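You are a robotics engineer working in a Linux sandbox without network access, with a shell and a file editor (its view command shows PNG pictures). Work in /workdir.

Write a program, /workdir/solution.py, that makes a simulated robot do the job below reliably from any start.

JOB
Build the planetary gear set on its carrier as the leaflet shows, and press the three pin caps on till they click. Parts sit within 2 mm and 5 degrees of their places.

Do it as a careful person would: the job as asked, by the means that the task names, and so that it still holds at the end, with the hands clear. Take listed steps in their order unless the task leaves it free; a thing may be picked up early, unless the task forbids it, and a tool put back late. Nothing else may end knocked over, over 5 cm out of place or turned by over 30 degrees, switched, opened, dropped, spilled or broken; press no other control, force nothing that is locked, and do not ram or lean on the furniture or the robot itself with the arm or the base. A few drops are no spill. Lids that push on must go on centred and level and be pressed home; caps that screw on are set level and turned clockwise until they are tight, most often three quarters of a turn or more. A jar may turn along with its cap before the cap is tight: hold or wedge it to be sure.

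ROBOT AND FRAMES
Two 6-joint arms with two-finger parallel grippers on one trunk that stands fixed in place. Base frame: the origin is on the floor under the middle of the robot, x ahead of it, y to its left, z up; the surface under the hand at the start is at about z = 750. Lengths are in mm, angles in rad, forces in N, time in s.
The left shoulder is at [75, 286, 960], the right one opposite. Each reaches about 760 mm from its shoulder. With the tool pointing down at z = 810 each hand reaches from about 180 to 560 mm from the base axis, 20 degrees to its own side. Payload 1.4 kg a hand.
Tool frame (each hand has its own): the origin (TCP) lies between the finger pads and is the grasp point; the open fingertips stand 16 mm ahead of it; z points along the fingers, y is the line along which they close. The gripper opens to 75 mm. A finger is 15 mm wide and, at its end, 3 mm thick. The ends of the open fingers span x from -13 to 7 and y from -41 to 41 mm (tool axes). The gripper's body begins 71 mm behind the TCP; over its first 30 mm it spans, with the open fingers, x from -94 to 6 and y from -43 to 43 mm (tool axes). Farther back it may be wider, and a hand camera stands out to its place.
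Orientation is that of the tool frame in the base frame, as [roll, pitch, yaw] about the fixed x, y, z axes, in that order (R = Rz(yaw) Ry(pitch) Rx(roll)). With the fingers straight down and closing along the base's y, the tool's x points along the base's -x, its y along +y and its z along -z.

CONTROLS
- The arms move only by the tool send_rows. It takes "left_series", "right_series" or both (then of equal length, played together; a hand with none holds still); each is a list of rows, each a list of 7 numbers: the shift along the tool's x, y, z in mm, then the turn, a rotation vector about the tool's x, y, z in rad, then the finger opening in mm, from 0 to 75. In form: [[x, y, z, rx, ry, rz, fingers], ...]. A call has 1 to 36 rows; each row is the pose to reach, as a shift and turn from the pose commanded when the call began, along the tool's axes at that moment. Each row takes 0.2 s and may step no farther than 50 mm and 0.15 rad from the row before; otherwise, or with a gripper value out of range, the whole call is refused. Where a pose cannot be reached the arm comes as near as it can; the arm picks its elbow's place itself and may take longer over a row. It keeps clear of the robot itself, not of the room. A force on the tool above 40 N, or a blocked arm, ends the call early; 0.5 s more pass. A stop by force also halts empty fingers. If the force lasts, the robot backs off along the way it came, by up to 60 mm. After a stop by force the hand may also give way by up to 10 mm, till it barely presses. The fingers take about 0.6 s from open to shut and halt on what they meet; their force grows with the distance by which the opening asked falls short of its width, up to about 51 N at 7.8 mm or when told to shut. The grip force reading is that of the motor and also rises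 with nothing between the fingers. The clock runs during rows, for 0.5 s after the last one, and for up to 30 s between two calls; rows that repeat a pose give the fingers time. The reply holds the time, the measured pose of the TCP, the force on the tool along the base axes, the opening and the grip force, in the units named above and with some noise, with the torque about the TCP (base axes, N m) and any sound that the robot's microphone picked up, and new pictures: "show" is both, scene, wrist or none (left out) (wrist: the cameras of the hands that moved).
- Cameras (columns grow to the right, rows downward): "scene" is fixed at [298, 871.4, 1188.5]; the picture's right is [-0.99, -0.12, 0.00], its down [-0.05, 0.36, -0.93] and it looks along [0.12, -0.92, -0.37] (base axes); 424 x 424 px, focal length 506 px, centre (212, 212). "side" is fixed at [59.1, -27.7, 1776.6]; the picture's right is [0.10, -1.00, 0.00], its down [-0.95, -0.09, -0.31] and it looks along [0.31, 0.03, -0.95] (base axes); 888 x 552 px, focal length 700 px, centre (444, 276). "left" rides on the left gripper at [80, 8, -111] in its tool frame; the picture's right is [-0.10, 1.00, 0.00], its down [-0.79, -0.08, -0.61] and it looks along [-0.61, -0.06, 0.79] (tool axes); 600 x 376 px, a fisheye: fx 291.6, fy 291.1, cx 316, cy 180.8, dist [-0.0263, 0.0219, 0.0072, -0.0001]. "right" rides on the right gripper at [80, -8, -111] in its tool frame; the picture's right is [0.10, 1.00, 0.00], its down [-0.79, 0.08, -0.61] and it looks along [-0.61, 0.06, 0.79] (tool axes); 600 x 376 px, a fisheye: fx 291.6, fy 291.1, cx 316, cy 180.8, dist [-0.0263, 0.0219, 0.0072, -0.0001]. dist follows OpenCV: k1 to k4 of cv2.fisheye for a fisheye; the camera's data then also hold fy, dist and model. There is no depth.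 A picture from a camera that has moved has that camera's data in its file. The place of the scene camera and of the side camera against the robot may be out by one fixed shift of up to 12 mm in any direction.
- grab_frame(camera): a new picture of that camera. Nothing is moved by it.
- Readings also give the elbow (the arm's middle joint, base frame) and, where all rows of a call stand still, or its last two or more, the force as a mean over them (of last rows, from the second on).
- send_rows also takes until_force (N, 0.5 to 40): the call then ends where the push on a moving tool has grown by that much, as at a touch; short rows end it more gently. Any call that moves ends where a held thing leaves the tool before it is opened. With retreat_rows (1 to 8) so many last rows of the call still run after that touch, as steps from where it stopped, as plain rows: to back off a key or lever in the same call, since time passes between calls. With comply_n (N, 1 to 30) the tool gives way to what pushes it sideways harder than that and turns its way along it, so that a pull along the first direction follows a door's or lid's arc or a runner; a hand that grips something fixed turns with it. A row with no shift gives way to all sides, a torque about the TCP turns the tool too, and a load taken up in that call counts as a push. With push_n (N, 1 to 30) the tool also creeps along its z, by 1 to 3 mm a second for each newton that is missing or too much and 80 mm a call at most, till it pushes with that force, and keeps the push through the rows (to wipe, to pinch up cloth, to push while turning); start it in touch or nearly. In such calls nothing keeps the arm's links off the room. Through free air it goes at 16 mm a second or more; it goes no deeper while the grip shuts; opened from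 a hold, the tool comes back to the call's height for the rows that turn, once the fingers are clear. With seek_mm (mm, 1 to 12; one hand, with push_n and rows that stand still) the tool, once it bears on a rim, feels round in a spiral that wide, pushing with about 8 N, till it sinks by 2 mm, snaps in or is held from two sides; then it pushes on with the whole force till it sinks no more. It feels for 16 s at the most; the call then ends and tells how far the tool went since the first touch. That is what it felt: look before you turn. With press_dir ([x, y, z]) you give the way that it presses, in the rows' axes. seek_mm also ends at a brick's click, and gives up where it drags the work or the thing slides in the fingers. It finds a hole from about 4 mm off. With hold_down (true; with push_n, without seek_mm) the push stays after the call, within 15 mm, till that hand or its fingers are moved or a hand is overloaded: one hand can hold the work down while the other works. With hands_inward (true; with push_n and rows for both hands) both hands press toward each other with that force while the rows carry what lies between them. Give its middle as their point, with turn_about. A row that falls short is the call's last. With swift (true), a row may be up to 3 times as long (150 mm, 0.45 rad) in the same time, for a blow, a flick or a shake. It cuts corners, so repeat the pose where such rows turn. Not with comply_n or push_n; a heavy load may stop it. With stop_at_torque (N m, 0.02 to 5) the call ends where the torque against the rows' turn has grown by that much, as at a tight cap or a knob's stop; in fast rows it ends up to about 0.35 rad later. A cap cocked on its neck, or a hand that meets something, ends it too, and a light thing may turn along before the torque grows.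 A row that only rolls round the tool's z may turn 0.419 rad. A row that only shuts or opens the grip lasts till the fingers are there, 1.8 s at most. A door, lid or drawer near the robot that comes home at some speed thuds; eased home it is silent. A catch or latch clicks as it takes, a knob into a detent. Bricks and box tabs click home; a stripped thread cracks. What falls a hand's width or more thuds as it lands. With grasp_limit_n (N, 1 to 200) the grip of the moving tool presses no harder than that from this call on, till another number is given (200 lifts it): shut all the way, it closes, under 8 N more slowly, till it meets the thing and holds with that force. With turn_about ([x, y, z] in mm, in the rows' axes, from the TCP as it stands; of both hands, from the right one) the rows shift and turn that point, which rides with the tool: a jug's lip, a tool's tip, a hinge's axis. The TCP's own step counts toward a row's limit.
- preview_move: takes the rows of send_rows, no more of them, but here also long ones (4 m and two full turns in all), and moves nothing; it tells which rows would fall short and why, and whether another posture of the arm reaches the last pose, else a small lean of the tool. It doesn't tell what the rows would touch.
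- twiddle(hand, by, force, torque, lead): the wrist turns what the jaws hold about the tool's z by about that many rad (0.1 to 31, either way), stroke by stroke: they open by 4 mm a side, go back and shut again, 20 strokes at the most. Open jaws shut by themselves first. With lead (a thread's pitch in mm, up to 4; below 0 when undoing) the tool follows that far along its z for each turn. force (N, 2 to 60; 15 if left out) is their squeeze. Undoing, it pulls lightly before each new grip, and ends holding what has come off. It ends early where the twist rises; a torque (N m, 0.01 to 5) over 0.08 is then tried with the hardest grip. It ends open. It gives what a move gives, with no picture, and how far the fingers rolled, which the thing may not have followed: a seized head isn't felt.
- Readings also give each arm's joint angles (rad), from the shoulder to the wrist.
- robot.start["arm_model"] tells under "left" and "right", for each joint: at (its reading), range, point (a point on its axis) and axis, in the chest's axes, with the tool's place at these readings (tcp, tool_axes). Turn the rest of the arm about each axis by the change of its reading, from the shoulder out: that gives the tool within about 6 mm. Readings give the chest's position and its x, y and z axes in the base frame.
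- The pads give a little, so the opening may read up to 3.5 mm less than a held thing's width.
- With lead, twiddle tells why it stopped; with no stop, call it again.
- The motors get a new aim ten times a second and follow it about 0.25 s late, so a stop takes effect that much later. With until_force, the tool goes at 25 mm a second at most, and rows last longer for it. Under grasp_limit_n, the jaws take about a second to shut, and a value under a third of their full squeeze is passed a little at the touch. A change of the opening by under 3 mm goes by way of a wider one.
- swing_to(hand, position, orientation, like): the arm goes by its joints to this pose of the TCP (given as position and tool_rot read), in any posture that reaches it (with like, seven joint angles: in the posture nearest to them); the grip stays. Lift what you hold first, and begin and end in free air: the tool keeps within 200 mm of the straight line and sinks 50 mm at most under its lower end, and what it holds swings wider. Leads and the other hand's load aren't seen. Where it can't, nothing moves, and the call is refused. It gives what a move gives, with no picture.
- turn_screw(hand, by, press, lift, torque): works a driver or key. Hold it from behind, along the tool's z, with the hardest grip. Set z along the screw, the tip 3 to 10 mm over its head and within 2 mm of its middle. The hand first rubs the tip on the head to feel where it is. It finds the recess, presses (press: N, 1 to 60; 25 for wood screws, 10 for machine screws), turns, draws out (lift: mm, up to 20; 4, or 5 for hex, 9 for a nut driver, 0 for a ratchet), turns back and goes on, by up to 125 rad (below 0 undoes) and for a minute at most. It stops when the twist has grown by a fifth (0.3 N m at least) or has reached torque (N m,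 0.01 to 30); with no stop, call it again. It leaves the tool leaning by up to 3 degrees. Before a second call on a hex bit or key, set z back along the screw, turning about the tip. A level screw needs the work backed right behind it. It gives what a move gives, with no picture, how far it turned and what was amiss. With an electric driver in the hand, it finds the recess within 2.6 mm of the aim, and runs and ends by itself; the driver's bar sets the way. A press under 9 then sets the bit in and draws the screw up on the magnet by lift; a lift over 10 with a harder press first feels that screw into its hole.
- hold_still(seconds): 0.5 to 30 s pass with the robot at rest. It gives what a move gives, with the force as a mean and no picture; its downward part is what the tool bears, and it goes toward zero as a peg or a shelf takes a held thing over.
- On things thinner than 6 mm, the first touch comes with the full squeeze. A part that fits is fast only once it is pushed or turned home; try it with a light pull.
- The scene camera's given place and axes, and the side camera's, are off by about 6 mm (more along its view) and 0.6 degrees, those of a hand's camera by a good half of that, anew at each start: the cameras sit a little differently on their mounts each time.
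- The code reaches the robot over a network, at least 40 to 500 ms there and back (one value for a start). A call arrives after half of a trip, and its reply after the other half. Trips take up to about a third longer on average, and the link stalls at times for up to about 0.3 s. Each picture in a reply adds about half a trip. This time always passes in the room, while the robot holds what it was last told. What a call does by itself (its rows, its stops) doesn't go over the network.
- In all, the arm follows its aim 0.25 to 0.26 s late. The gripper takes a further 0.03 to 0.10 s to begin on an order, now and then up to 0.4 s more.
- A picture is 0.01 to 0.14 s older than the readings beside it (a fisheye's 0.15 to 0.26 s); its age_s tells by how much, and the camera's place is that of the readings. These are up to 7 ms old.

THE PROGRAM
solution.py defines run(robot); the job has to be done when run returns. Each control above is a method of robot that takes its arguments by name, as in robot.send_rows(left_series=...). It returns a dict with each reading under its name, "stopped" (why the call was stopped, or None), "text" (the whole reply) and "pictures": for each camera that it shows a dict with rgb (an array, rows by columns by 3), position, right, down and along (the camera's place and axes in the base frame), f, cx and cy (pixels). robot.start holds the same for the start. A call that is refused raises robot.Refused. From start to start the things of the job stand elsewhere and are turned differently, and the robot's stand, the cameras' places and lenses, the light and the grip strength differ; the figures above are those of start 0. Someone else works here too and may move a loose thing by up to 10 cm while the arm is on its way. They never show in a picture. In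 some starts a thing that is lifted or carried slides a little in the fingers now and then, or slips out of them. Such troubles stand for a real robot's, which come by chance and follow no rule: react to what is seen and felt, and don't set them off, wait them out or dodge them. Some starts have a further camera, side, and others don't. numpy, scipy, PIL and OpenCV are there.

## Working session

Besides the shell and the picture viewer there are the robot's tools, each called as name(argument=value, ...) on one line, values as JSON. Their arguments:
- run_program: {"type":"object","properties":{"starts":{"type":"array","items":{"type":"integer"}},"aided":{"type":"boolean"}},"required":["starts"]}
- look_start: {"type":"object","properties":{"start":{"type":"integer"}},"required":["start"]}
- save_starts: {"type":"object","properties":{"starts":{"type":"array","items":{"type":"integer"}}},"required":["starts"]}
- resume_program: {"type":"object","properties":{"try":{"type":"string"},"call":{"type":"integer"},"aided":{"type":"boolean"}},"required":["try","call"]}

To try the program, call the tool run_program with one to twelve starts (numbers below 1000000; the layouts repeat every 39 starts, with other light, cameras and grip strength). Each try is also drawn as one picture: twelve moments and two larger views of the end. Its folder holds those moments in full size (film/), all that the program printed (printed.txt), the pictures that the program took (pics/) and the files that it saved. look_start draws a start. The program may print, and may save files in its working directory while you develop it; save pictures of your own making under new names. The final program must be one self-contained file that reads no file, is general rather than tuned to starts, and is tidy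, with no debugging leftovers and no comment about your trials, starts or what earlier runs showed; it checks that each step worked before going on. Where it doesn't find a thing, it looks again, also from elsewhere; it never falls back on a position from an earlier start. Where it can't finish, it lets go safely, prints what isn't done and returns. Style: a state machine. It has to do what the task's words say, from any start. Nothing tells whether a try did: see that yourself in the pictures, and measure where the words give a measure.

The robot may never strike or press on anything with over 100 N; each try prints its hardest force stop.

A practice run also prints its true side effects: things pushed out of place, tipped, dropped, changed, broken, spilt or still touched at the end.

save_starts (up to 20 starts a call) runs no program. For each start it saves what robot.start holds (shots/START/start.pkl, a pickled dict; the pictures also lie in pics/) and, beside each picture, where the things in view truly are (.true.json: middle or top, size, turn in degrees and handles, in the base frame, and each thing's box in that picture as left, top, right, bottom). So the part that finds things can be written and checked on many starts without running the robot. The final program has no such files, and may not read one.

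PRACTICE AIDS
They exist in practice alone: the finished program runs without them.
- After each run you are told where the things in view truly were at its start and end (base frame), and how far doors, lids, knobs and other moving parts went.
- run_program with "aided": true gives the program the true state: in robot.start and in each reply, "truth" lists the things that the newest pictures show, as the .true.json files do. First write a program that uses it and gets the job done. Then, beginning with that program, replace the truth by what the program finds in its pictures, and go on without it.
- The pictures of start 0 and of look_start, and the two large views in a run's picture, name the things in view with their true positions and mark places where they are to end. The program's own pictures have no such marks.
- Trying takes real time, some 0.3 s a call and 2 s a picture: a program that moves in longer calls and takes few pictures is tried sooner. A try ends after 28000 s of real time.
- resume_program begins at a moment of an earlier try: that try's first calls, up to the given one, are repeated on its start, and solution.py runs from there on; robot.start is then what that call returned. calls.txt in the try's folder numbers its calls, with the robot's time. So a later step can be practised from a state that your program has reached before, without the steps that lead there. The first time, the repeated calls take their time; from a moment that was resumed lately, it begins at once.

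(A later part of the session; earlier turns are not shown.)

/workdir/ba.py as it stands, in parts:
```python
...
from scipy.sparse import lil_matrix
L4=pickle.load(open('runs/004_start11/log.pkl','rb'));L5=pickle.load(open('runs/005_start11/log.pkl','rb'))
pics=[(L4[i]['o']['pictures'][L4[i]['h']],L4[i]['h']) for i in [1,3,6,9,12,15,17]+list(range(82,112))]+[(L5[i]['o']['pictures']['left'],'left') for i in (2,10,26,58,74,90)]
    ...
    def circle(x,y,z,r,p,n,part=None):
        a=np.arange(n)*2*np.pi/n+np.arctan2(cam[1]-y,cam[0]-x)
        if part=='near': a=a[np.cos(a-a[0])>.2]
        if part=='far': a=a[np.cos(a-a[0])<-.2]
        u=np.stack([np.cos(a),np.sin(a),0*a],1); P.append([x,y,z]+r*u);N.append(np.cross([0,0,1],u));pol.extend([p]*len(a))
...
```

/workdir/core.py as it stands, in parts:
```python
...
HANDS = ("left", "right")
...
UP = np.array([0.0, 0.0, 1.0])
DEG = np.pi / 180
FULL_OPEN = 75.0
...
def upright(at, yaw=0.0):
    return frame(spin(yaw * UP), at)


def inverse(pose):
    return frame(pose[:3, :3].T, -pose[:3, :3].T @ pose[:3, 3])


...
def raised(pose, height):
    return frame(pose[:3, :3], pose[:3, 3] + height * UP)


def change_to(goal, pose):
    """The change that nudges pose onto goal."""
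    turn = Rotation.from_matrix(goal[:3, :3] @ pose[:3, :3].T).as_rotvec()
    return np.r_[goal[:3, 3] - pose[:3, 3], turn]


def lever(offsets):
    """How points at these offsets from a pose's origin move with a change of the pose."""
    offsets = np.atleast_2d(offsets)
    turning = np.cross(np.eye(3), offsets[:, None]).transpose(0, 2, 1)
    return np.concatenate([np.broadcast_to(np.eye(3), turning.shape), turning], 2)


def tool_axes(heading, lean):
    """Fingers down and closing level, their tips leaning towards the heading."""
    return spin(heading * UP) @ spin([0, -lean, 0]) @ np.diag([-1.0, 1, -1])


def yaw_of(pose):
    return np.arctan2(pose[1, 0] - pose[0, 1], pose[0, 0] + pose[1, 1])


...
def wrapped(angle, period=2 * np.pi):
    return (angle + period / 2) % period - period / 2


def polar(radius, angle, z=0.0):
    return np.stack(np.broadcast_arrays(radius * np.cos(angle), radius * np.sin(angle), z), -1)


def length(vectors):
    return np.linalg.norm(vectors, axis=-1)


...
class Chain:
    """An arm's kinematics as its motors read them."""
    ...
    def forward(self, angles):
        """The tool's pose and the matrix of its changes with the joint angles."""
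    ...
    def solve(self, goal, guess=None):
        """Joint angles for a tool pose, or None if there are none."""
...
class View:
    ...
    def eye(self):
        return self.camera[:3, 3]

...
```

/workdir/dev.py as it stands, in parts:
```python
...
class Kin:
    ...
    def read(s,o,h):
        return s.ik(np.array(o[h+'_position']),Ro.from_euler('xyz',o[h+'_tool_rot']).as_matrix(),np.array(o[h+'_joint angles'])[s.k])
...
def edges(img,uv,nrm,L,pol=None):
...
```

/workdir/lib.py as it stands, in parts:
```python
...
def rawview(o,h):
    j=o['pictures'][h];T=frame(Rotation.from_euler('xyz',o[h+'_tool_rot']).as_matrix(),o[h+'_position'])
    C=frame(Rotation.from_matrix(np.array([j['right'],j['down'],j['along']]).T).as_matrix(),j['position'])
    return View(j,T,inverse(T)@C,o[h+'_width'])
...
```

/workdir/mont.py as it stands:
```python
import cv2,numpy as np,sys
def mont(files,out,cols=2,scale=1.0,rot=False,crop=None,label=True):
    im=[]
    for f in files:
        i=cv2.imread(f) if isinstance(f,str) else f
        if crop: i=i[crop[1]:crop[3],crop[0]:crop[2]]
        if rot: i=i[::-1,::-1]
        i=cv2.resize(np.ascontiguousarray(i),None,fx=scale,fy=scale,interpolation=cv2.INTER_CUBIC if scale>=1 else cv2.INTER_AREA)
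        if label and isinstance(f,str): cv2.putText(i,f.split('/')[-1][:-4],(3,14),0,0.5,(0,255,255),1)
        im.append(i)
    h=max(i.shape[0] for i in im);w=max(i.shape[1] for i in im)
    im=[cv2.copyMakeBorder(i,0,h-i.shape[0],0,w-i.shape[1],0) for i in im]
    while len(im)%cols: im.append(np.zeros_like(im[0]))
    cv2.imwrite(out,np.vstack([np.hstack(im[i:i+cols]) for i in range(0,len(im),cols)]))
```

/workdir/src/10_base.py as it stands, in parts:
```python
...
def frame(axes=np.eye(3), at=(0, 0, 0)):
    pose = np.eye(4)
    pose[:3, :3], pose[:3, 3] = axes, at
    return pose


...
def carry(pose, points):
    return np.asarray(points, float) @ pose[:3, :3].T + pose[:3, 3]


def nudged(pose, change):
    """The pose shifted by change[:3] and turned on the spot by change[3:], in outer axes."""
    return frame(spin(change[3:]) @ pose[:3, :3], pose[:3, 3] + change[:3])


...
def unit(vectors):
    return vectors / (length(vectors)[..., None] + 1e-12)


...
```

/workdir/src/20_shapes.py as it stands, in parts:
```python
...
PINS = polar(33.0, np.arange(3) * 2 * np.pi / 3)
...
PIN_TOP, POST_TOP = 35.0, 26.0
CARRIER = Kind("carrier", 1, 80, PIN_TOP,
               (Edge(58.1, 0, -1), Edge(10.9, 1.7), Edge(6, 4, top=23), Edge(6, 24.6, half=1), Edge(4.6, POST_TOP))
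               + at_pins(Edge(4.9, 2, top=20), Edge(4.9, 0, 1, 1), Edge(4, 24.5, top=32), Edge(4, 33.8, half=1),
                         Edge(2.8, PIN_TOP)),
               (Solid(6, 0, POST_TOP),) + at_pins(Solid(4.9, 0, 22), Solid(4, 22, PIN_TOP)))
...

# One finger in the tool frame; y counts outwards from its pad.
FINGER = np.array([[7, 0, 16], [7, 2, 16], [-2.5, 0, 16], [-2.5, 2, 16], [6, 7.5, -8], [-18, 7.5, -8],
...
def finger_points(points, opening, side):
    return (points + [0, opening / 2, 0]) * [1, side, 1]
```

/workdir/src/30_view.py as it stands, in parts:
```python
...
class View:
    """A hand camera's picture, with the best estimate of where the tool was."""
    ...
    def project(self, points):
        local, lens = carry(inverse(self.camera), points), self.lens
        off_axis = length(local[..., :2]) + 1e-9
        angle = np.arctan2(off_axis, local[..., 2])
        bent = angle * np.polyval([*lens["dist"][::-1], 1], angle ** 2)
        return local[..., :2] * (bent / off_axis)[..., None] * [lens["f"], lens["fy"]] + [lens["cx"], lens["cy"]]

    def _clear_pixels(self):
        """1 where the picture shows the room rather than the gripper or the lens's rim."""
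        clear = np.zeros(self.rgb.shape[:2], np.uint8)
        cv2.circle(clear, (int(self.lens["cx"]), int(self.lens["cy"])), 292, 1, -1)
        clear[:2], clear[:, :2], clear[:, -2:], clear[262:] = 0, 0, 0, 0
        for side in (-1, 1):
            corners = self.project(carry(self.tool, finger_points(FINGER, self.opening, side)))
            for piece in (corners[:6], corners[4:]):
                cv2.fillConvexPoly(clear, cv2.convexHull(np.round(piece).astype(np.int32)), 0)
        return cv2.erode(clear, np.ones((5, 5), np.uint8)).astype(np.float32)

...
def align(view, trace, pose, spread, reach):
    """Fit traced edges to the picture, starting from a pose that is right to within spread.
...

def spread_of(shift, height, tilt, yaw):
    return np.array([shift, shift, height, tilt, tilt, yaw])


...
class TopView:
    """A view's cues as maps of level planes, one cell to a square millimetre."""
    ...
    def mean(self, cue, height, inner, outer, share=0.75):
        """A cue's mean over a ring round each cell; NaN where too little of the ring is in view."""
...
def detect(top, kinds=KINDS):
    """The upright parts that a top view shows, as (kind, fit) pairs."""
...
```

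View /workdir/v/a.png

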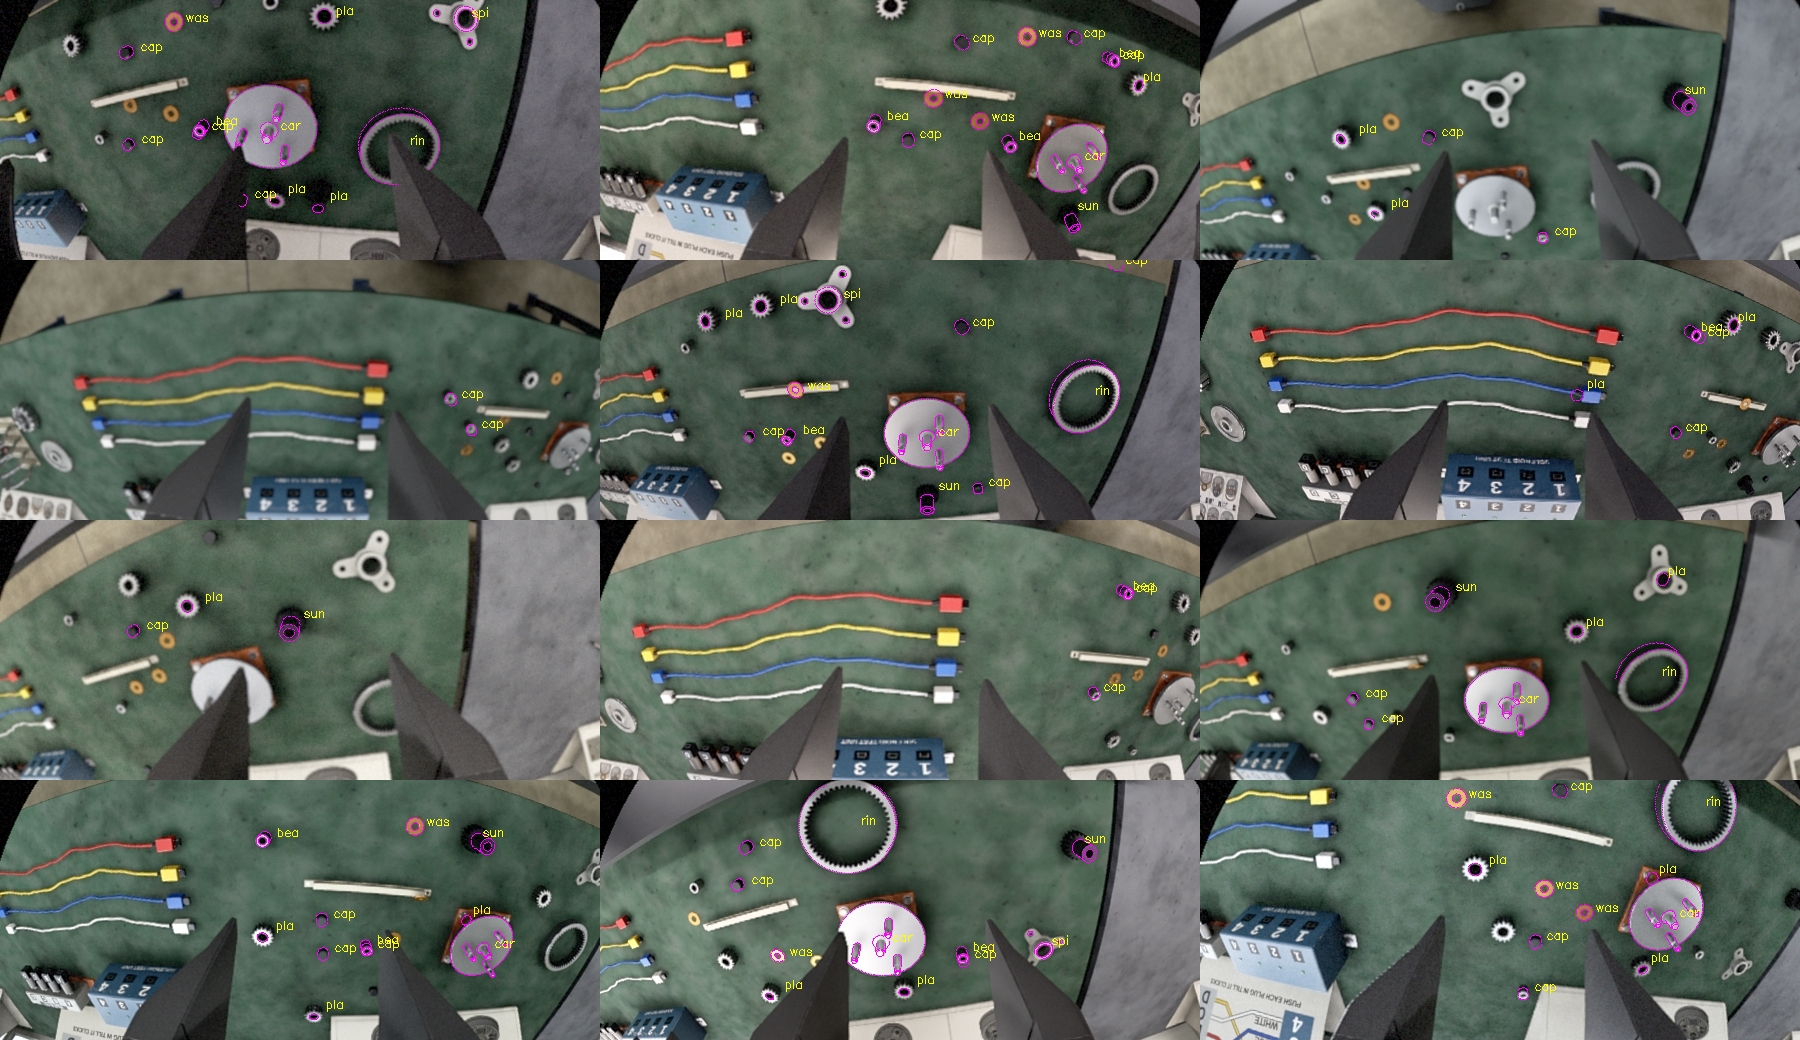

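```bash
cd /workdir; cat > /tmp/a.py <<'E'
from lib import *
from scipy.optimize import least_squares
L5=pickle.load(open('runs/005_start11/log.pkl','rb'))
V=[rawview(L5[i]['o'],'left') for i in (133,134,135,136)]
M=frame(Rotation.from_matrix([v.mount[:3,:3] for v in V]).mean().as_matrix(),np.mean([v.mount[:3,3] for v in V],0))
for v in V: v.mount=M;v.tool=np.eye(4)
def model(x,v):
    t0,xb,t1,t2,xe=x[6:]
    P=[];T=[]
    for s in (-1,1):
        for a,b,n in (((7,t0,14.5),(6.3,t1,-4),14),((5.9,t1+2.8,-11),(5.5,t2,-35),10),((xb-1,0,14.5),(xe,0,-14),16),((7,.4,16),(7,t0-.6,16),3)):
            a,b=finger_points(np.array([a,b],float),v.opening,s);P.append(np.linspace(a,b,n));T.append(np.tile(unit(b-a),(n,1)))
    return carry(nudged(np.eye(4),x[:6]),np.vstack(P)),np.vstack(T)
x=np.array([-.6,0,-2.4,0,0,0,2,-2.5,6.5,20,-22.])
from dev import edges
for L in (4,3,2,2,1.5):
    D=[]
    for v in V:
        P,T=model(x,v);uv=v.project(P);n=unit(v.project(P+.1*T)-uv)[:,::-1]*[1,-1];d,w=edges(v.rgb,uv,n,L);D.append((uv+d[:,None]*n,n,w>15))
    r=least_squares(lambda x:np.concatenate([((v.project(model(x,v)[0])-t)*n).sum(1)*w for v,(t,n,w) in zip(V,D)]+[x[3:6]/.006]),x,loss='cauchy',f_scale=.4);x=r.x;print(x[:3],np.degrees(x[3:6]),x[6:],np.median(abs(r.fun)))
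print(r.fun[:86].round(1))
ims=[]
for v in V[:2]:
    im=cv2.resize(np.clip(255*(v.rgb[...,::-1]/255)**.6,0,255).astype(np.uint8),None,fx=6,fy=6,interpolation=cv2.INTER_CUBIC)
    for u in v.project(model(x,v)[0]): cv2.circle(im,tuple(int(k*6+3) for k in u),2,(0,0,255),-1)
    ims.append(im[130*6:250*6,170*6:470*6])
mont(ims,'v/a.png',1)
E
python3 - < /tmp/a.py
```

```text
[-2.01 -1.14  0.37] [-0.45  2.04  0.22] [  2.76  -6.58   6.72  20.26 -27.36] 0.12770036611689956
[-2.04 -1.19  0.47] [-0.41  1.77  0.21] [  2.82  -6.94   6.74  20.   -28.14] 0.17381216266823563
[-2.03 -1.2   0.38] [-0.49  1.82  0.14] [  2.82  -6.88   6.75  20.08 -27.94] 0.14906601048760984
[-2.08 -1.2   0.62] [-0.44  1.4   0.16] [  2.84  -6.7    6.72  19.7  -28.13] 0.1504056515395953
[-2.11 -1.2   0.84] [-0.44  1.11  0.14] [  2.87  -6.41   6.69  19.47 -27.91] 0.10481233825465039
[-0.  -0.2 -0.  -0.3 -0.2 -0.1 -0.  -0.1 -0.1 -0.   0.   0.1  0.   0.1 -0.6 -0.2 -0.1  0.1  0.1  0.4  0.5  0.6  0.4  0.6  0.7  0.5  0.4  0.2 -0.2 -0.5 -0.5 -0.6 -0.6
 -0.4 -0.  -0.  -0.2 -0.1 -0.  -0.  -0.4 -0.1 -0.   0.   0.4  0.   0.2  0.1  0.1  0.2  0.1 -0.1 -0.1 -0.  -0.  -0.2 -0.   0.   0.   0.3 -0.  -0.6 -0.4 -0.3 -1.  -0.
 -1.1  0.5  0.   0.5  0.   0.   0.   0.   0.   0.7  0.   0.6  0.   0.6  0.6  0.6  0.6  0.1 -0.4 -0.1]
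```

View /workdir/v/a.png

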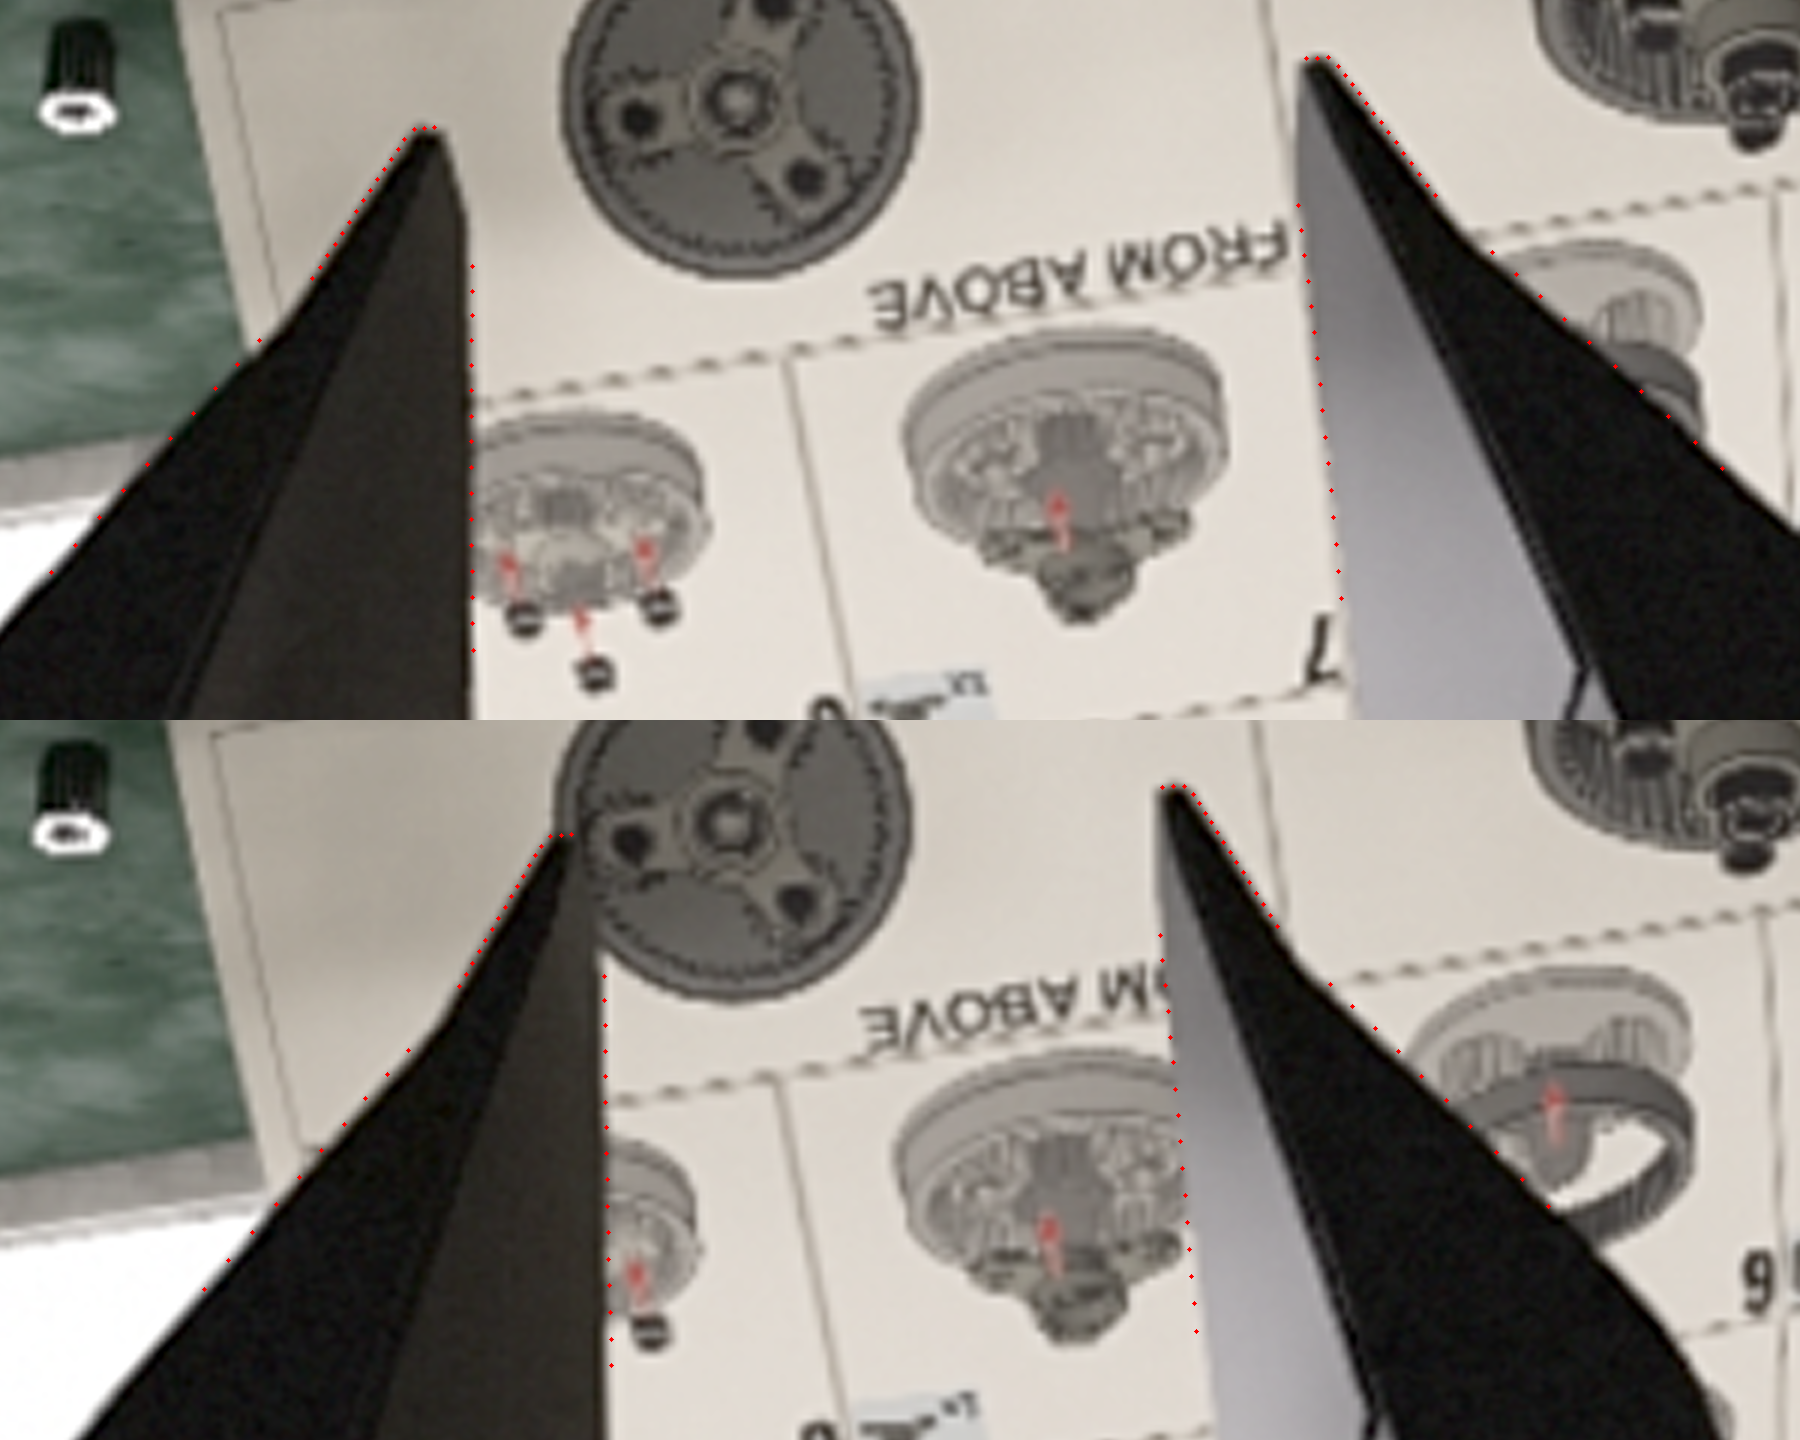

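```bash
cd /workdir; sed -i 's/\[x\[3:6\]\/.006\]/[x[3:6]\/[.006,.0005,.006]]/' /tmp/a.py; python3 - < /tmp/a.py | head -5
python3 - <<'E'
import re
s=open('/workdir/src/20_shapes.py').read()
a=s.index('# One finger in')
s=s[:a]+'''# One finger's corners and the stretches of its outline; y counts outwards from its pad.
FINGER = np.array([[7, 0, 16], [7, 3, 16], [-7, 0, 16], [-7, 3, 16], [6, 7.5, -7], [-23, 7.5, -7], [-23, 0, -7],
                   [6, 26, -48], [-50, 26, -45], [6, 27, -66], [6, 0, -66], [-50, 0, -45], [-55, 0, -66]], float)
FINGER_OUTLINE = (([7, 2.9, 14.5], [6.3, 6.6, -4], 14), ([5.9, 9.4, -11], [5.5, 19.2, -35], 6),
                  ([-7, 0, 14.5], [-27.5, 0, -14], 14), ([7, 0.4, 16], [7, 2.3, 16], 4))


def finger_points(points, opening, side):
    return (np.asarray(points) + [0, opening / 2, 0]) * [1, side, 1]
'''
open('/workdir/src/20_shapes.py','w').write(s)
s=open('/workdir/src/30_view.py').read()
s=s.replace('(corners[:6], corners[4:])','(corners[:7], corners[4:])')
s=s.replace('''def spread_of(''','''def fit_fingers(view):
    """Where the fingers really are, as a pose of the tool."""
    lines = [np.linspace(*finger_points([a, b], view.opening, side), count)
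             for side in (-1, 1) for a, b, count in FINGER_OUTLINE]
    tangents = np.vstack([np.gradient(line, axis=0) for line in lines])
    traced = np.vstack(lines), tangents, unit(tangents), np.zeros(len(tangents)), 1.0
    return align(view, lambda at: traced, view.tool, spread_of(4, 4, 0.05 * DEG, 0.05 * DEG), 12)


def spread_of(''')
open('/workdir/src/30_view.py','w').write(s)
E
cat > src/40_world.py <<'E'


# ---------------------------------------------------------------- map and calibration

@dataclass(eq=False)
class Part:
    kind: Kind
    pose: np.ndarray
    belief: float = 0.0     # rises with each sighting, falls when its place is seen empty
    present: bool = True

    @property
    def place(self):
        return self.pose[:2, 3]


@dataclass(eq=False)
class Shot:
    """One picture's lines of sight to points of parts."""
    hand: str
    reading: np.ndarray
    effects: np.ndarray     # of the arm's errors on the tool's pose
    drift: np.ndarray = field(default_factory=lambda: np.zeros(6))
    sights: list = field(default_factory=list)


class World:
    """The parts' places and the arms' errors, adjusted together to agree with all pictures.

    An arm's errors are offsets of its joints, its base and its tool. What these leave
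    unexplained in a picture (play, sag) is that picture's drift.
    """
    ERROR_SPREAD = np.r_[np.array([1.5, 1.5, 1.5, 2, 2, 3]) * DEG,
                         spread_of(2, 2, 0.3 * DEG, 0.1 * DEG), spread_of(1.5, 1.5, 0.4 * DEG, 0.4 * DEG)]
    DRIFT_SPREAD = spread_of(1.4, 1.3, 0.35 * DEG, 0.2 * DEG)
    SIGHT_SPREAD = 0.0016

    def __init__(self):
        self.errors = {hand: np.zeros(len(self.ERROR_SPREAD)) for hand in HANDS}
        self.mounts, self.parts, self.shots = {}, [], []

    def of_kind(self, kind):
        return sorted((p for p in self.parts if p.kind is kind and p.present), key=lambda p: -p.belief)

    def tool_pose(self, shot):
        return nudged(shot.reading, shot.effects @ self.errors[shot.hand] + shot.drift)

    def add_sight(self, shot, view, part, pose):
        """Note that the shot shows the part at this pose."""
        if part.kind is CARRIER:
            points = np.vstack([polar(58, np.arange(6) * np.pi / 3), PINS + PIN_TOP * UP])
        else:
            points = np.array([part.kind.height * UP])
        if part.kind.folds == 3 or part.kind is CARRIER:
            turn = yaw_of(part.pose) - yaw_of(pose)
            pose = pose @ upright([0, 0, 0], turn - wrapped(turn, 2 * np.pi / 3))
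        rays = unit(carry(inverse(view.camera) @ pose, points))
        shot.sights += [(part, point, ray) for point, ray in zip(points, rays)]

    def adjust(self, rounds=2):
        parts = list({part: None for shot in self.shots for part, _, _ in shot.sights})
        size = len(self.ERROR_SPREAD)
        spread = np.r_[self.ERROR_SPREAD, self.ERROR_SPREAD, np.tile([100, 100, 1.0], len(parts))]
        for _ in range(rounds):
            normal = np.diag(spread ** -2.0)
            pull = -normal @ np.r_[self.errors["left"], self.errors["right"], np.zeros(3 * len(parts))]
            drifts = []
            for shot in self.shots:
                miss, by_drift, by_rest = self._misses(shot, parts, len(spread))
                inner = np.linalg.inv(by_drift.T @ by_drift + np.diag(self.DRIFT_SPREAD ** -2.0))
                link, own = by_drift.T @ by_rest, -by_drift.T @ miss - shot.drift / self.DRIFT_SPREAD ** 2
                normal += by_rest.T @ by_rest - link.T @ inner @ link
                pull += -by_rest.T @ miss - link.T @ inner @ own
                drifts.append((inner @ own, inner @ link))
            step = np.linalg.solve(normal, pull)
            for shot, (own, link) in zip(self.shots, drifts):
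                shot.drift = shot.drift + own - link @ step
            for index, hand in enumerate(HANDS):
                self.errors[hand] = self.errors[hand] + step[index * size:(index + 1) * size]
            for part, (x, y, yaw) in zip(parts, step[2 * size:].reshape(-1, 3)):
                part.pose = nudged(part.pose, np.array([x, y, 0, 0, 0, yaw]))

    def _misses(self, shot, parts, unknowns):
        """By how much the shot's lines of sight miss their points, and the slopes of that."""
        tool, size = self.tool_pose(shot), len(self.ERROR_SPREAD)
        camera = tool @ self.mounts[shot.hand]
        owners, points, rays = zip(*shot.sights)
        origins = np.array([part.pose[:3, 3] for part in owners])
        points = np.array([carry(part.pose, point) for part, point in zip(owners, points)])
        rays, offsets = np.array(rays) @ camera[:3, :3].T, points - camera[:3, 3]
        across = (np.eye(3) - rays[:, :, None] * rays[:, None]) / (length(offsets) * self.SIGHT_SPREAD)[:, None, None]
        miss = np.einsum("nij,nj->ni", across, offsets)
        if shot.drift.any():
            trust = 1 / np.sqrt(1 + (length(miss) / 3) ** 2)
            across, miss = across * trust[:, None, None], miss * trust[:, None]
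        by_drift = -(across @ lever(points - tool[:3, 3])).reshape(-1, 6)
        by_rest = np.zeros((len(by_drift), unknowns))
        first = HANDS.index(shot.hand) * size
        by_rest[:, first:first + size] = by_drift @ shot.effects
        for row, (part, slopes) in enumerate(zip(owners, across @ lever(points - origins))):
            first = 2 * size + 3 * parts.index(part)
            by_rest[3 * row:3 * row + 3, first:first + 3] = slopes[:, [0, 1, 5]]
        return miss.ravel(), by_drift, by_rest
E
cat > src/50_arm.py <<'E'


# ---------------------------------------------------------------- an arm

class Setback(Exception):
    """A step did not work out; it may be tried again."""


class Arm:
    """One arm, moved by true poses: its readings corrected by the world's calibration."""

    def __init__(self, robot, hand, world):
        self.robot, self.hand, self.world = robot, hand, world
        self.chain = Chain(robot.start, hand)
        self.drift = np.zeros(6)
        self._note(robot.start)
        self.aim, self.order = self.reading, self.opening
        lens = robot.start["pictures"][hand]
        axes = Rotation.from_matrix(np.transpose([lens["right"], lens["down"], lens["along"]])).as_matrix()
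        self.camera_reading = frame(axes, lens["position"])
        self.given_mount = world.mounts[hand] = inverse(self.reading) @ self.camera_reading

    def _note(self, reply):
        axes = Rotation.from_euler("xyz", reply[self.hand + "_tool_rot"]).as_matrix()
        self.reading = frame(axes, reply[self.hand + "_position"])
        self.angles = np.array(reply[self.hand + "_joint angles"])[Chain.JOINTS]
        self.opening = reply[self.hand + "_width"]
        self.force = np.array(reply[self.hand + "_contact_force"])

    def effects(self, angles):
        """How the errors of joints, base and tool change the tool's pose."""
        pose, by_joints = self.chain.forward(angles)
        by_base = np.vstack([lever(pose[:3, 3] - self.chain.base)[0], np.eye(6)[3:]])
        return np.hstack([by_joints, by_base, np.kron(np.eye(2), pose[:3, :3])])

    def error(self, angles):
        return self.effects(angles) @ self.world.errors[self.hand] + self.drift

    @property
    def pose(self):
        return nudged(self.reading, self.error(self.angles))

    def angles_for(self, goal):
        """The joint readings at which the tool is truly at goal, or None."""
        angles = self.chain.solve(goal)
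        for _ in range(2):
            if angles is not None:
                angles = self.chain.solve(nudged(goal, -self.error(angles)), angles)
        return angles

    def slack(self, goal):
        return self.chain.slack(self.angles_for(goal))

    def reading_for(self, goal):
        angles = self.angles_for(goal)
        if angles is None:
            raise Setback("a pose is out of reach")
        return self.chain.forward(angles)[0]

    def send(self, aims, **options):
        """Play these commanded poses, one to a row, and return the last reply."""
        for first in range(0, len(aims), 36):
            batch = aims[first:first + 36]
            moves = [change_to(inverse(self.aim) @ aim, np.eye(4)) for aim in batch]
            reply = self.robot.send_rows(**{self.hand + "_series": [[*map(float, move), float(self.order)] for move in moves]},
                                         **options)
            self._note(reply)
            self.aim = batch[-1]
            if reply["stopped"] or "now the measured" in reply["text"] or "out of reach" in reply["text"]:
                self.aim = self.reading
                break
        return reply

    def line_to(self, aim, pace):
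        change = change_to(aim, self.aim)
        count = int(max(length(change[:3]) / pace, length(change[3:]) / 0.1)) + 1
        return [nudged(self.aim, change * k / count) for k in range(1, count + 1)]

    def move(self, goal, pace=20):
        """Go straight to a pose."""
        return self.send(self.line_to(self.reading_for(goal), pace))

    def shift(self, offset, pace=10, **options):
        """Go straight by an offset, keeping whatever the command leads the tool by."""
        return self.send(self.line_to(nudged(self.aim, np.r_[offset, 0, 0, 0]), pace), **options)

    def settle(self, goal, within=0.6, turn=0.5 * DEG, tries=6):
        """Work against the joints' friction until the tool is at goal."""
        wanted = self.reading_for(goal)
        for _ in range(tries):
            miss = change_to(wanted, self.reading)
            if length(miss[:2]) < within and abs(miss[2]) < 2 * within and length(miss[3:]) < turn:
                return
            self.send(self.line_to(nudged(self.aim, 0.9 * miss), 10))

    def travel(self, goal, height, pace=35):
        """Go to a pose by way of the given height, swinging by the joints up there."""
        self.drift = np.zeros(6)
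        start = self.pose
        stops = [self.angles_for(raised(pose, max(0.0, height - pose[2, 3]))) for pose in (start, goal)]
        stops = [self.chain.solve(self.aim, self.angles), *stops, self.angles_for(goal)]
        if any(angles is None for angles in stops):
            raise Setback("the way is out of reach")
        aims = []
        for leg, (a, b) in enumerate(zip(stops, stops[1:])):
            ends = [self.chain.forward(angles)[0] for angles in (a, b)]
            fine = [self.chain.forward(a + (b - a) * t)[0] if leg == 1 else nudged(ends[0], t * change_to(ends[1], ends[0]))
                    for t in np.linspace(0, 1, 61)]
            if leg == 1:
                floor = np.linspace(ends[0][2, 3], ends[1][2, 3], 61)
                fine = [raised(pose, max(0.0, z - pose[2, 3])) for pose, z in zip(fine, floor)]
            steps = np.array([change_to(q, p) for p, q in zip(fine, fine[1:])])
            cost = np.r_[0, np.cumsum(np.maximum(length(steps[:, :3]) / pace, length(steps[:, 3:]) / 0.1))]
            if cost[-1] > 0.02:
                marks = np.linspace(0, cost[-1], int(cost[-1]) + 2)[1:]
                aims += [fine[min(k, 60)] for k in np.searchsorted(cost, marks - 1e-9)]
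        reply = self.send(aims or [self.aim])
        if length(self.pose[:3, 3] - goal[:3, 3]) > 25:
            raise Setback("the arm did not get there")
        return reply

    def grip(self, opening, **options):
        self.order = float(np.clip(opening, 0, FULL_OPEN))
        return self.send([self.aim] * 2, **options)

    def look(self):
        """A new picture, and the shot that its sightings go into."""
        picture = self.send([self.aim], show="wrist")["pictures"][self.hand]
        axes = Rotation.from_matrix(np.transpose([picture["right"], picture["down"], picture["along"]])).as_matrix()
        self.reading = frame(axes, picture["position"]) @ inverse(self.given_mount)
        shot = Shot(self.hand, self.reading, self.effects(self.angles))
        return View(picture, self.pose, self.world.mounts[self.hand], self.opening), shot
E
cat > src/debug.py <<'E'


# ---- development hooks
import pickle, time
LOG = []
class Spy:
    def __init__(s, r): s.r = r; s.start = r.start; s.Refused = r.Refused; s.n = 0
    def __getattr__(s, name):
        f = getattr(s.r, name)
        def call(**kw):
            o = f(**kw); s.n += 1
            LOG.append(dict(name=name, kw=kw, o=o, n=s.n))
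            extra = [l for l in o.get('text', '').split('\n') if not l.startswith(('time:', 'left_', 'right_', 'chest', 'left joints', 'right joints')) and l.strip()]
            if extra: print('   [%d]' % s.n, {k: v for k, v in kw.items() if 'series' not in k}, ' | '.join(extra)[:400])
            return o
        return call
def save(**kw): pickle.dump(dict(LOG=LOG, **kw), open('log.pkl', 'wb'))
np.set_printoptions(precision=2, suppress=True, linewidth=170)
E
cat > build.sh <<'E'
#!/bin/bash
# build.sh [experiment.py]
cd /workdir; cat src/[0-9]*.py > core.py
if [ -n "$1" ]; then cat core.py src/debug.py "$@" > solution.py; else cp core.py solution.py; fi
python3 -c "import ast;ast.parse(open('/workdir/solution.py').read())"
E
chmod +x build.sh
cat > e1.py <<'E'
def run(robot):
    robot=Spy(robot);W=World();A={h:Arm(robot,h,W) for h in HANDS};S=[]
    def cam(h,at,heading,lean):
        R=tool_axes(heading*DEG,lean*DEG);return frame(R,np.array(at)-R@W.mounts[h][:3,3])
    def park(h):
        s=1 if h=='left' else -1
        A[h].travel(frame(tool_axes(s*30*DEG,10*DEG),[280,s*420,1000]),980)
    def shot(h,T,tag):
        a=A[h]
        if a.slack(T)<.03: print('skip',h,tag,T[:3,3],a.angles_for(T));return
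        a.travel(T,880);v,sh=a.look();S.append((h,tag,len(LOG)-1));print(h,tag,T[:3,3],a.pose[:3,3]-T[:3,3],a.angles)
    park('right')
    for h in HANDS:
        c=None;s=1 if h=='left' else -1
        for at in ([300,65,1080],[300,0,1060],[260,130,1080],[340,100,1080]):
            T=cam(h,at,-s*20,8)
            if A[h].slack(T)<.03: print('no',h,at,A[h].angles_for(T));continue
            A[h].travel(T,950);v,sh=A[h].look();S.append((h,'find',len(LOG)-1))
            f=detect(TopView(v,[420,65],170),[CARRIER]);print(h,at,[(x.pose[:3,3],x.support) for k,x in f])
            if f: c=f[0][1].pose[:3,3];break
        if c is None: c=np.array([420,65,780.])
        d=c-A[h].chain.base;b=np.arctan2(d[1],d[0])/DEG
        for dh,lean,dist in ((0,10,200),(45,10,200),(-45,10,200),(30,30,200),(-30,30,200),(0,20,160),(80,5,220),(-80,5,220)):
            off=(lean+17)*DEG
            shot(h,cam(h,c-polar(dist*np.sin(off),(b+dh)*DEG,-dist*np.cos(off)),b+dh,lean),'dance')
        for y in ((60,240,420) if h=='left' else (0,-160,-330)):
            for x,lean in ((150,0),(255,0),(350,8),(395,25)):
                shot(h,cam(h,[x,y,1000],0,lean),'survey')
        park(h)
    save(S=S,start=robot.start)
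E
./build.sh e1.py
```

```text
[-2.03 -1.19  1.07] [-0.47  0.    0.1 ] [  2.9   -5.85   6.43  18.53 -27.92] 0.12254049135861327
[-2.08 -1.2   1.19] [-0.29  0.    0.17] [  2.91  -6.24   6.54  18.62 -28.64] 0.16295648895532927
[-2.13 -1.21  1.24] [-0.29  0.    0.16] [  2.96  -6.06   6.56  18.64 -28.7 ] 0.10924487486895185
[-2.09 -1.19  1.23] [-0.29  0.    0.21] [  2.92  -5.97   6.54  18.64 -28.71] 0.11693700448723074
[-2.13 -1.2   1.32] [-0.34  0.    0.19] [  2.94  -5.71   6.55  18.64 -28.46] 0.08019342284029757
```

run_program(starts=[9,2])

```text
start 9: the program ran to its end; ended at 120 s after 69 calls; force stops 0; side effects: none; picture: runs/006_start9/film.png
truly, at the start (base frame, mm): pinion washer middle [347.0, -11.0, 751.0], turned -115.0 degrees; needle bearing middle [456.0, -182.0, 760.0], turned 75.0 degrees; planet pinion middle [494.0, -91.0, 760.0], turned 112.0 degrees; pinion washer middle [443.0, -100.0, 751.0], turned -85.0 degrees; needle bearing middle [581.0, 182.0, 760.0], turned 135.0 degrees; planet pinion middle [351.0, -92.0, 760.0], turned -62.0 degrees; pinion washer middle [520.0, -158.0, 751.0], turned -104.0 degrees; needle bearing middle [398.0, -241.0, 760.0], turned 101.0 degrees; planet pinion middle [550.0, -30.0, 760.0], turned 76.0 degrees; sun pinion middle [347.0, 383.0, 773.0], turned 98.0 degrees; ring gear middle [501.0, 319.0, 759.0], turned 13.0 degrees; carrier spider middle [330.0, 132.0, 758.0], turned -117.0 degrees; pin cap middle [468.0, -23.0, 755.0], turned -112.0 degrees; pin cap middle [636.0, 111.0, 755.0], turned 146.0 degrees; pin cap middle [378.0, 40.0, 755.0], turned 52.0 degrees; red plug middle [360.0, -362.0, 758.0], turned 0.0 degrees
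truly, at the end (base frame, mm): pinion washer middle [347.0, -11.0, 751.0], turned -115.0 degrees; needle bearing middle [456.0, -182.0, 760.0], turned 75.0 degrees; planet pinion middle [494.0, -91.0, 760.0], turned 112.0 degrees; pinion washer middle [443.0, -100.0, 751.0], turned -85.0 degrees; needle bearing middle [581.0, 182.0, 760.0], turned 135.0 degrees; planet pinion middle [351.0, -92.0, 760.0], turned -62.0 degrees; pinion washer middle [520.0, -158.0, 751.0], turned -104.0 degrees; needle bearing middle [398.0, -241.0, 760.0], turned 101.0 degrees; planet pinion middle [550.0, -30.0, 760.0], turned 76.0 degrees; sun pinion middle [347.0, 383.0, 773.0], turned 98.0 degrees; ring gear middle [501.0, 319.0, 759.0], turned 13.0 degrees; carrier spider middle [330.0, 132.0, 758.0], turned -117.0 degrees; pin cap middle [468.0, -23.0, 755.0], turned -112.0 degrees; pin cap middle [636.0, 111.0, 755.0], turned 146.0 degrees; pin cap middle [378.0, 40.0, 755.0], turned 52.0 degrees; red plug middle [360.0, -362.0, 758.0], turned 0.0 degrees
81 0.98 1.23 1.64 0.55]
left survey [514.5   52.39 932.94] [-1.16 -4.25  0.52] [0.53 0.83 0.85 1.08 1.78 0.49]
left survey [229.96 232.39 888.72] [0.13 1.83 1.87] [ 0.3  -0.11  2.29  0.97  1.58  0.3 ]
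left survey [334.96 232.39 888.72] [ 0.12 -1.76 -0.18] [0.22 0.26 1.9  0.98 1.58 0.22]
left survey [444.67 232.39 900.93] [ 0.52 -4.13  1.65] [0.17 0.52 1.46 1.02 1.59 0.17]
left survey [514.5  232.39 932.94] [-0.8  -4.63 -2.02] [0.17 0.52 1.38 0.83 1.63 0.15]
left survey [229.96 412.39 888.72] [ 0.64 -1.02 -0.38] [-0.47 -0.04  2.24  0.95  1.57 -0.48]
left survey [334.96 412.39 888.72] [-1.2   0.74 -1.31] [-0.34  0.3   1.85  0.99  1.57 -0.34]
left survey [444.67 412.39 900.93] [-0.63  3.05  3.32] [-0.28  0.56  1.4   1.05  1.54 -0.28]
left survey [514.5  412.39 932.94] [-0.68  1.97 -5.25] [-0.26  0.56  1.33  0.84  1.47 -0.24]
no right [300, 65, 1080] None
no right [300, 0, 1060] None
no right [260, 130, 1080] None
no right [340, 100, 1080] None
skip right dance [419.44  76.62 864.28] None
skip right dance [411.39  72.82 864.28] [ 0.83  1.22  0.36  1.44  1.45 -0.74]
skip right dance [427.82  73.61 864.28] None
right dance [406.32  46.43 861.89] [ 0.81 -0.63  3.26] [ 0.73  0.64  1.46  0.58  1.29 -0.51]
right dance [397.08  67.57 861.89] [-0.46 -0.62  3.04] [0.88 0.68 1.41 0.61 1.86 0.55]
right dance [425.98  83.25 832.42] [ 1.36 -0.95  2.8 ] [0.81 0.98 0.96 0.85 1.58 0.02]
skip right dance [408.56  66.32 881.82] None
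skip right dance [431.2   67.67 881.82] None
right survey [230.87   8.56 890.37] [ 1.6  -0.63 -1.43] [0.96 0.45 1.64 1.06 1.57 0.96]
right survey [335.87   8.56 890.37] [-2.22 -0.25  2.45] [0.77 0.7  1.22 1.21 1.57 0.78]
skip right survey [445.34   8.56 902.69] None
skip right survey [514.62   8.56 934.82] None
right survey [ 230.87 -151.44  890.37] [-1.33 -2.17 -1.82] [0.6  0.02 2.18 0.95 1.57 0.6 ]
right survey [ 335.87 -151.44  890.37] [-0.71 -0.35 -2.55] [0.44 0.36 1.77 1.01 1.57 0.44]
right survey [ 445.34 -151.44  902.69] [-2.29  2.37  0.12] [0.36 0.61 1.32 1.08 1.61 0.36]
right survey [ 514.62 -151.44  934.82] [-2.43  0.57 -1.61] [0.34 0.6  1.23 0.91 1.7  0.31]
right survey [ 230.87 -321.44  890.37] [ 2.23  0.04 -0.04] [-0.09 -0.15  2.32  0.96  1.58 -0.09]
right survey [ 335.87 -321.44  890.37] [-0.49 -1.91  0.22] [-0.07  0.24  1.92  0.98  1.58 -0.07]
right survey [ 445.34 -321.44  902.69] [-5.76 -1.96  0.21] [-0.06  0.48  1.52  1.    1.57 -0.06]
right survey [ 514.62 -321.44  934.82] [-3.94 -1.67 -3.44] [-0.05  0.48  1.43  0.81  1.55 -0.04]

start 2: the program ran to its end; ended at 119 s after 71 calls; force stops 0; side effects: none; picture: runs/006_start2/film.png
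truly, at the start (base frame, mm): pinion washer middle [368.0, -79.0, 751.0], turned -80.0 degrees; needle bearing middle [242.0, 85.0, 760.0], turned 22.0 degrees; planet pinion middle [263.0, 141.0, 760.0], turned -129.0 degrees; pinion washer middle [244.0, -40.0, 751.0], turned -100.0 degrees; needle bearing middle [392.0, -33.0, 760.0], turned 60.0 degrees; planet pinion middle [227.0, -205.0, 760.0], turned 82.0 degrees; pinion washer middle [342.0, -145.0, 751.0], turned -91.0 degrees; needle bearing middle [381.0, -219.0, 760.0], turned -109.0 degrees; planet pinion middle [522.0, 52.0, 760.0], turned 84.0 degrees; sun pinion middle [516.0, 118.0, 773.0], turned -41.0 degrees; ring gear middle [446.0, 236.0, 759.0], turned 97.0 degrees; carrier spider middle [255.0, 313.0, 758.0], turned 146.0 degrees; pin cap middle [229.0, 22.0, 755.0], turned 37.0 degrees; pin cap middle [405.0, -174.0, 755.0], turned 25.0 degrees; pin cap middle [265.0, -120.0, 755.0], turned -172.0 degrees; planet carrier middle [395.0, 65.0, 786.0], turned -90.0 degrees
truly, at the end (base frame, mm): pinion washer middle [368.0, -79.0, 751.0], turned -80.0 degrees; needle bearing middle [242.0, 85.0, 760.0], turned 22.0 degrees; planet pinion middle [263.0, 141.0, 760.0], turned -129.0 degrees; pinion washer middle [244.0, -40.0, 751.0], turned -100.0 degrees; needle bearing middle [392.0, -33.0, 760.0], turned 60.0 degrees; planet pinion middle [227.0, -205.0, 760.0], turned 82.0 degrees; pinion washer middle [342.0, -145.0, 751.0], turned -91.0 degrees; needle bearing middle [381.0, -219.0, 760.0], turned -109.0 degrees; planet pinion middle [522.0, 52.0, 760.0], turned 84.0 degrees; sun pinion middle [516.0, 118.0, 773.0], turned -41.0 degrees; ring gear middle [446.0, 236.0, 759.0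], turned 97.0 degrees; carrier spider middle [255.0, 313.0, 758.0], turned 146.0 degrees; pin cap middle [229.0, 22.0, 755.0], turned 37.0 degrees; pin cap middle [405.0, -174.0, 755.0], turned 25.0 degrees; pin cap middle [265.0, -120.0, 755.0], turned -172.0 degrees; red plug middle [260.0, -412.0, 758.0], turned 0.0 degrees
 0.83 0.94 1.25 1.64 0.56]
left survey [514.43  52.28 932.85] [-3.3  -1.91 -2.15] [0.53 0.81 0.89 1.06 1.78 0.5 ]
left survey [229.86 232.28 888.67] [ 0.26 -0.66 -2.59] [ 0.31 -0.11  2.31  0.94  1.58  0.31]
left survey [334.86 232.28 888.67] [-1.96 -1.09 -2.01] [0.22 0.26 1.91 0.97 1.58 0.22]
left survey [444.58 232.28 900.87] [-1.56 -3.11 -1.57] [0.17 0.52 1.48 1.   1.59 0.17]
left survey [514.43 232.28 932.85] [-2.14 -3.68 -3.96] [0.16 0.51 1.4  0.82 1.63 0.15]
left survey [229.86 412.28 888.67] [-0.68  0.61  1.75] [-0.48 -0.06  2.24  0.95  1.57 -0.48]
left survey [334.86 412.28 888.67] [-0.07 -0.56  1.5 ] [-0.34  0.3   1.84  0.99  1.57 -0.34]
left survey [444.58 412.28 900.87] [-3.78  2.72 -0.38] [-0.28  0.55  1.42  1.04  1.53 -0.28]
left survey [514.43 412.28 932.85] [-4.23  2.27 -4.19] [-0.27  0.54  1.34  0.85  1.46 -0.24]
no right [300, 65, 1080] None
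no right [300, 0, 1060] None
no right [260, 130, 1080] None
no right [340, 100, 1080] None
skip right dance [419.41  76.86 864.05] None
skip right dance [411.2   72.97 864.05] [ 0.83  1.22  0.36  1.43  1.45 -0.74]
skip right dance [427.97  73.8  864.05] None
right dance [406.19  46.69 861.72] [-1.48 -0.96  5.61] [ 0.74  0.63  1.47  0.58  1.3  -0.51]
right dance [397.24  67.8  861.72] [-0.7  -0.62  3.73] [0.88 0.67 1.41 0.6  1.85 0.54]
right dance [425.98  83.52 832.22] [-0.28 -0.19  4.91] [0.81 0.97 0.97 0.85 1.57 0.02]
skip right dance [408.33  66.32 881.57] None
skip right dance [431.41  67.75 881.57] None
right survey [230.98   8.75 890.12] [ 4.18  0.43 -0.86] [0.95 0.45 1.63 1.06 1.57 0.95]
right survey [335.98   8.75 890.12] [ 1.2   1.03 -1.64] [0.77 0.71 1.22 1.2  1.57 0.76]
skip right survey [445.48   8.75 902.45] None
skip right survey [514.83   8.75 934.63] None
right survey [ 230.98 -151.25  890.12] [-1.76  0.47 -0.47] [0.61 0.02 2.17 0.95 1.57 0.61]
right survey [ 335.98 -151.25  890.12] [2.32 1.33 2.  ] [0.44 0.36 1.75 1.03 1.57 0.44]
right survey [ 445.48 -151.25  902.45] [-0.56  2.86  2.1 ] [0.35 0.61 1.3  1.09 1.61 0.35]
right survey [ 514.83 -151.25  934.63] [-3.85  0.51 -4.29] [0.34 0.6  1.25 0.9  1.71 0.31]
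right survey [ 230.98 -321.25  890.12] [1.64 0.34 1.37] [-0.09 -0.14  2.32  0.97  1.58 -0.1 ]
right survey [ 335.98 -321.25  890.12] [ 1.68 -1.43 -0.04] [-0.07  0.24  1.92  0.98  1.57 -0.07]
right survey [ 445.48 -321.25  902.45] [ 0.45 -4.04  0.5 ] [-0.06  0.5   1.48  1.01  1.57 -0.06]
right survey [ 514.83 -321.25  934.63] [-3.53 -3.43 -4.51] [-0.06  0.49  1.43  0.81  1.55 -0.05]
```

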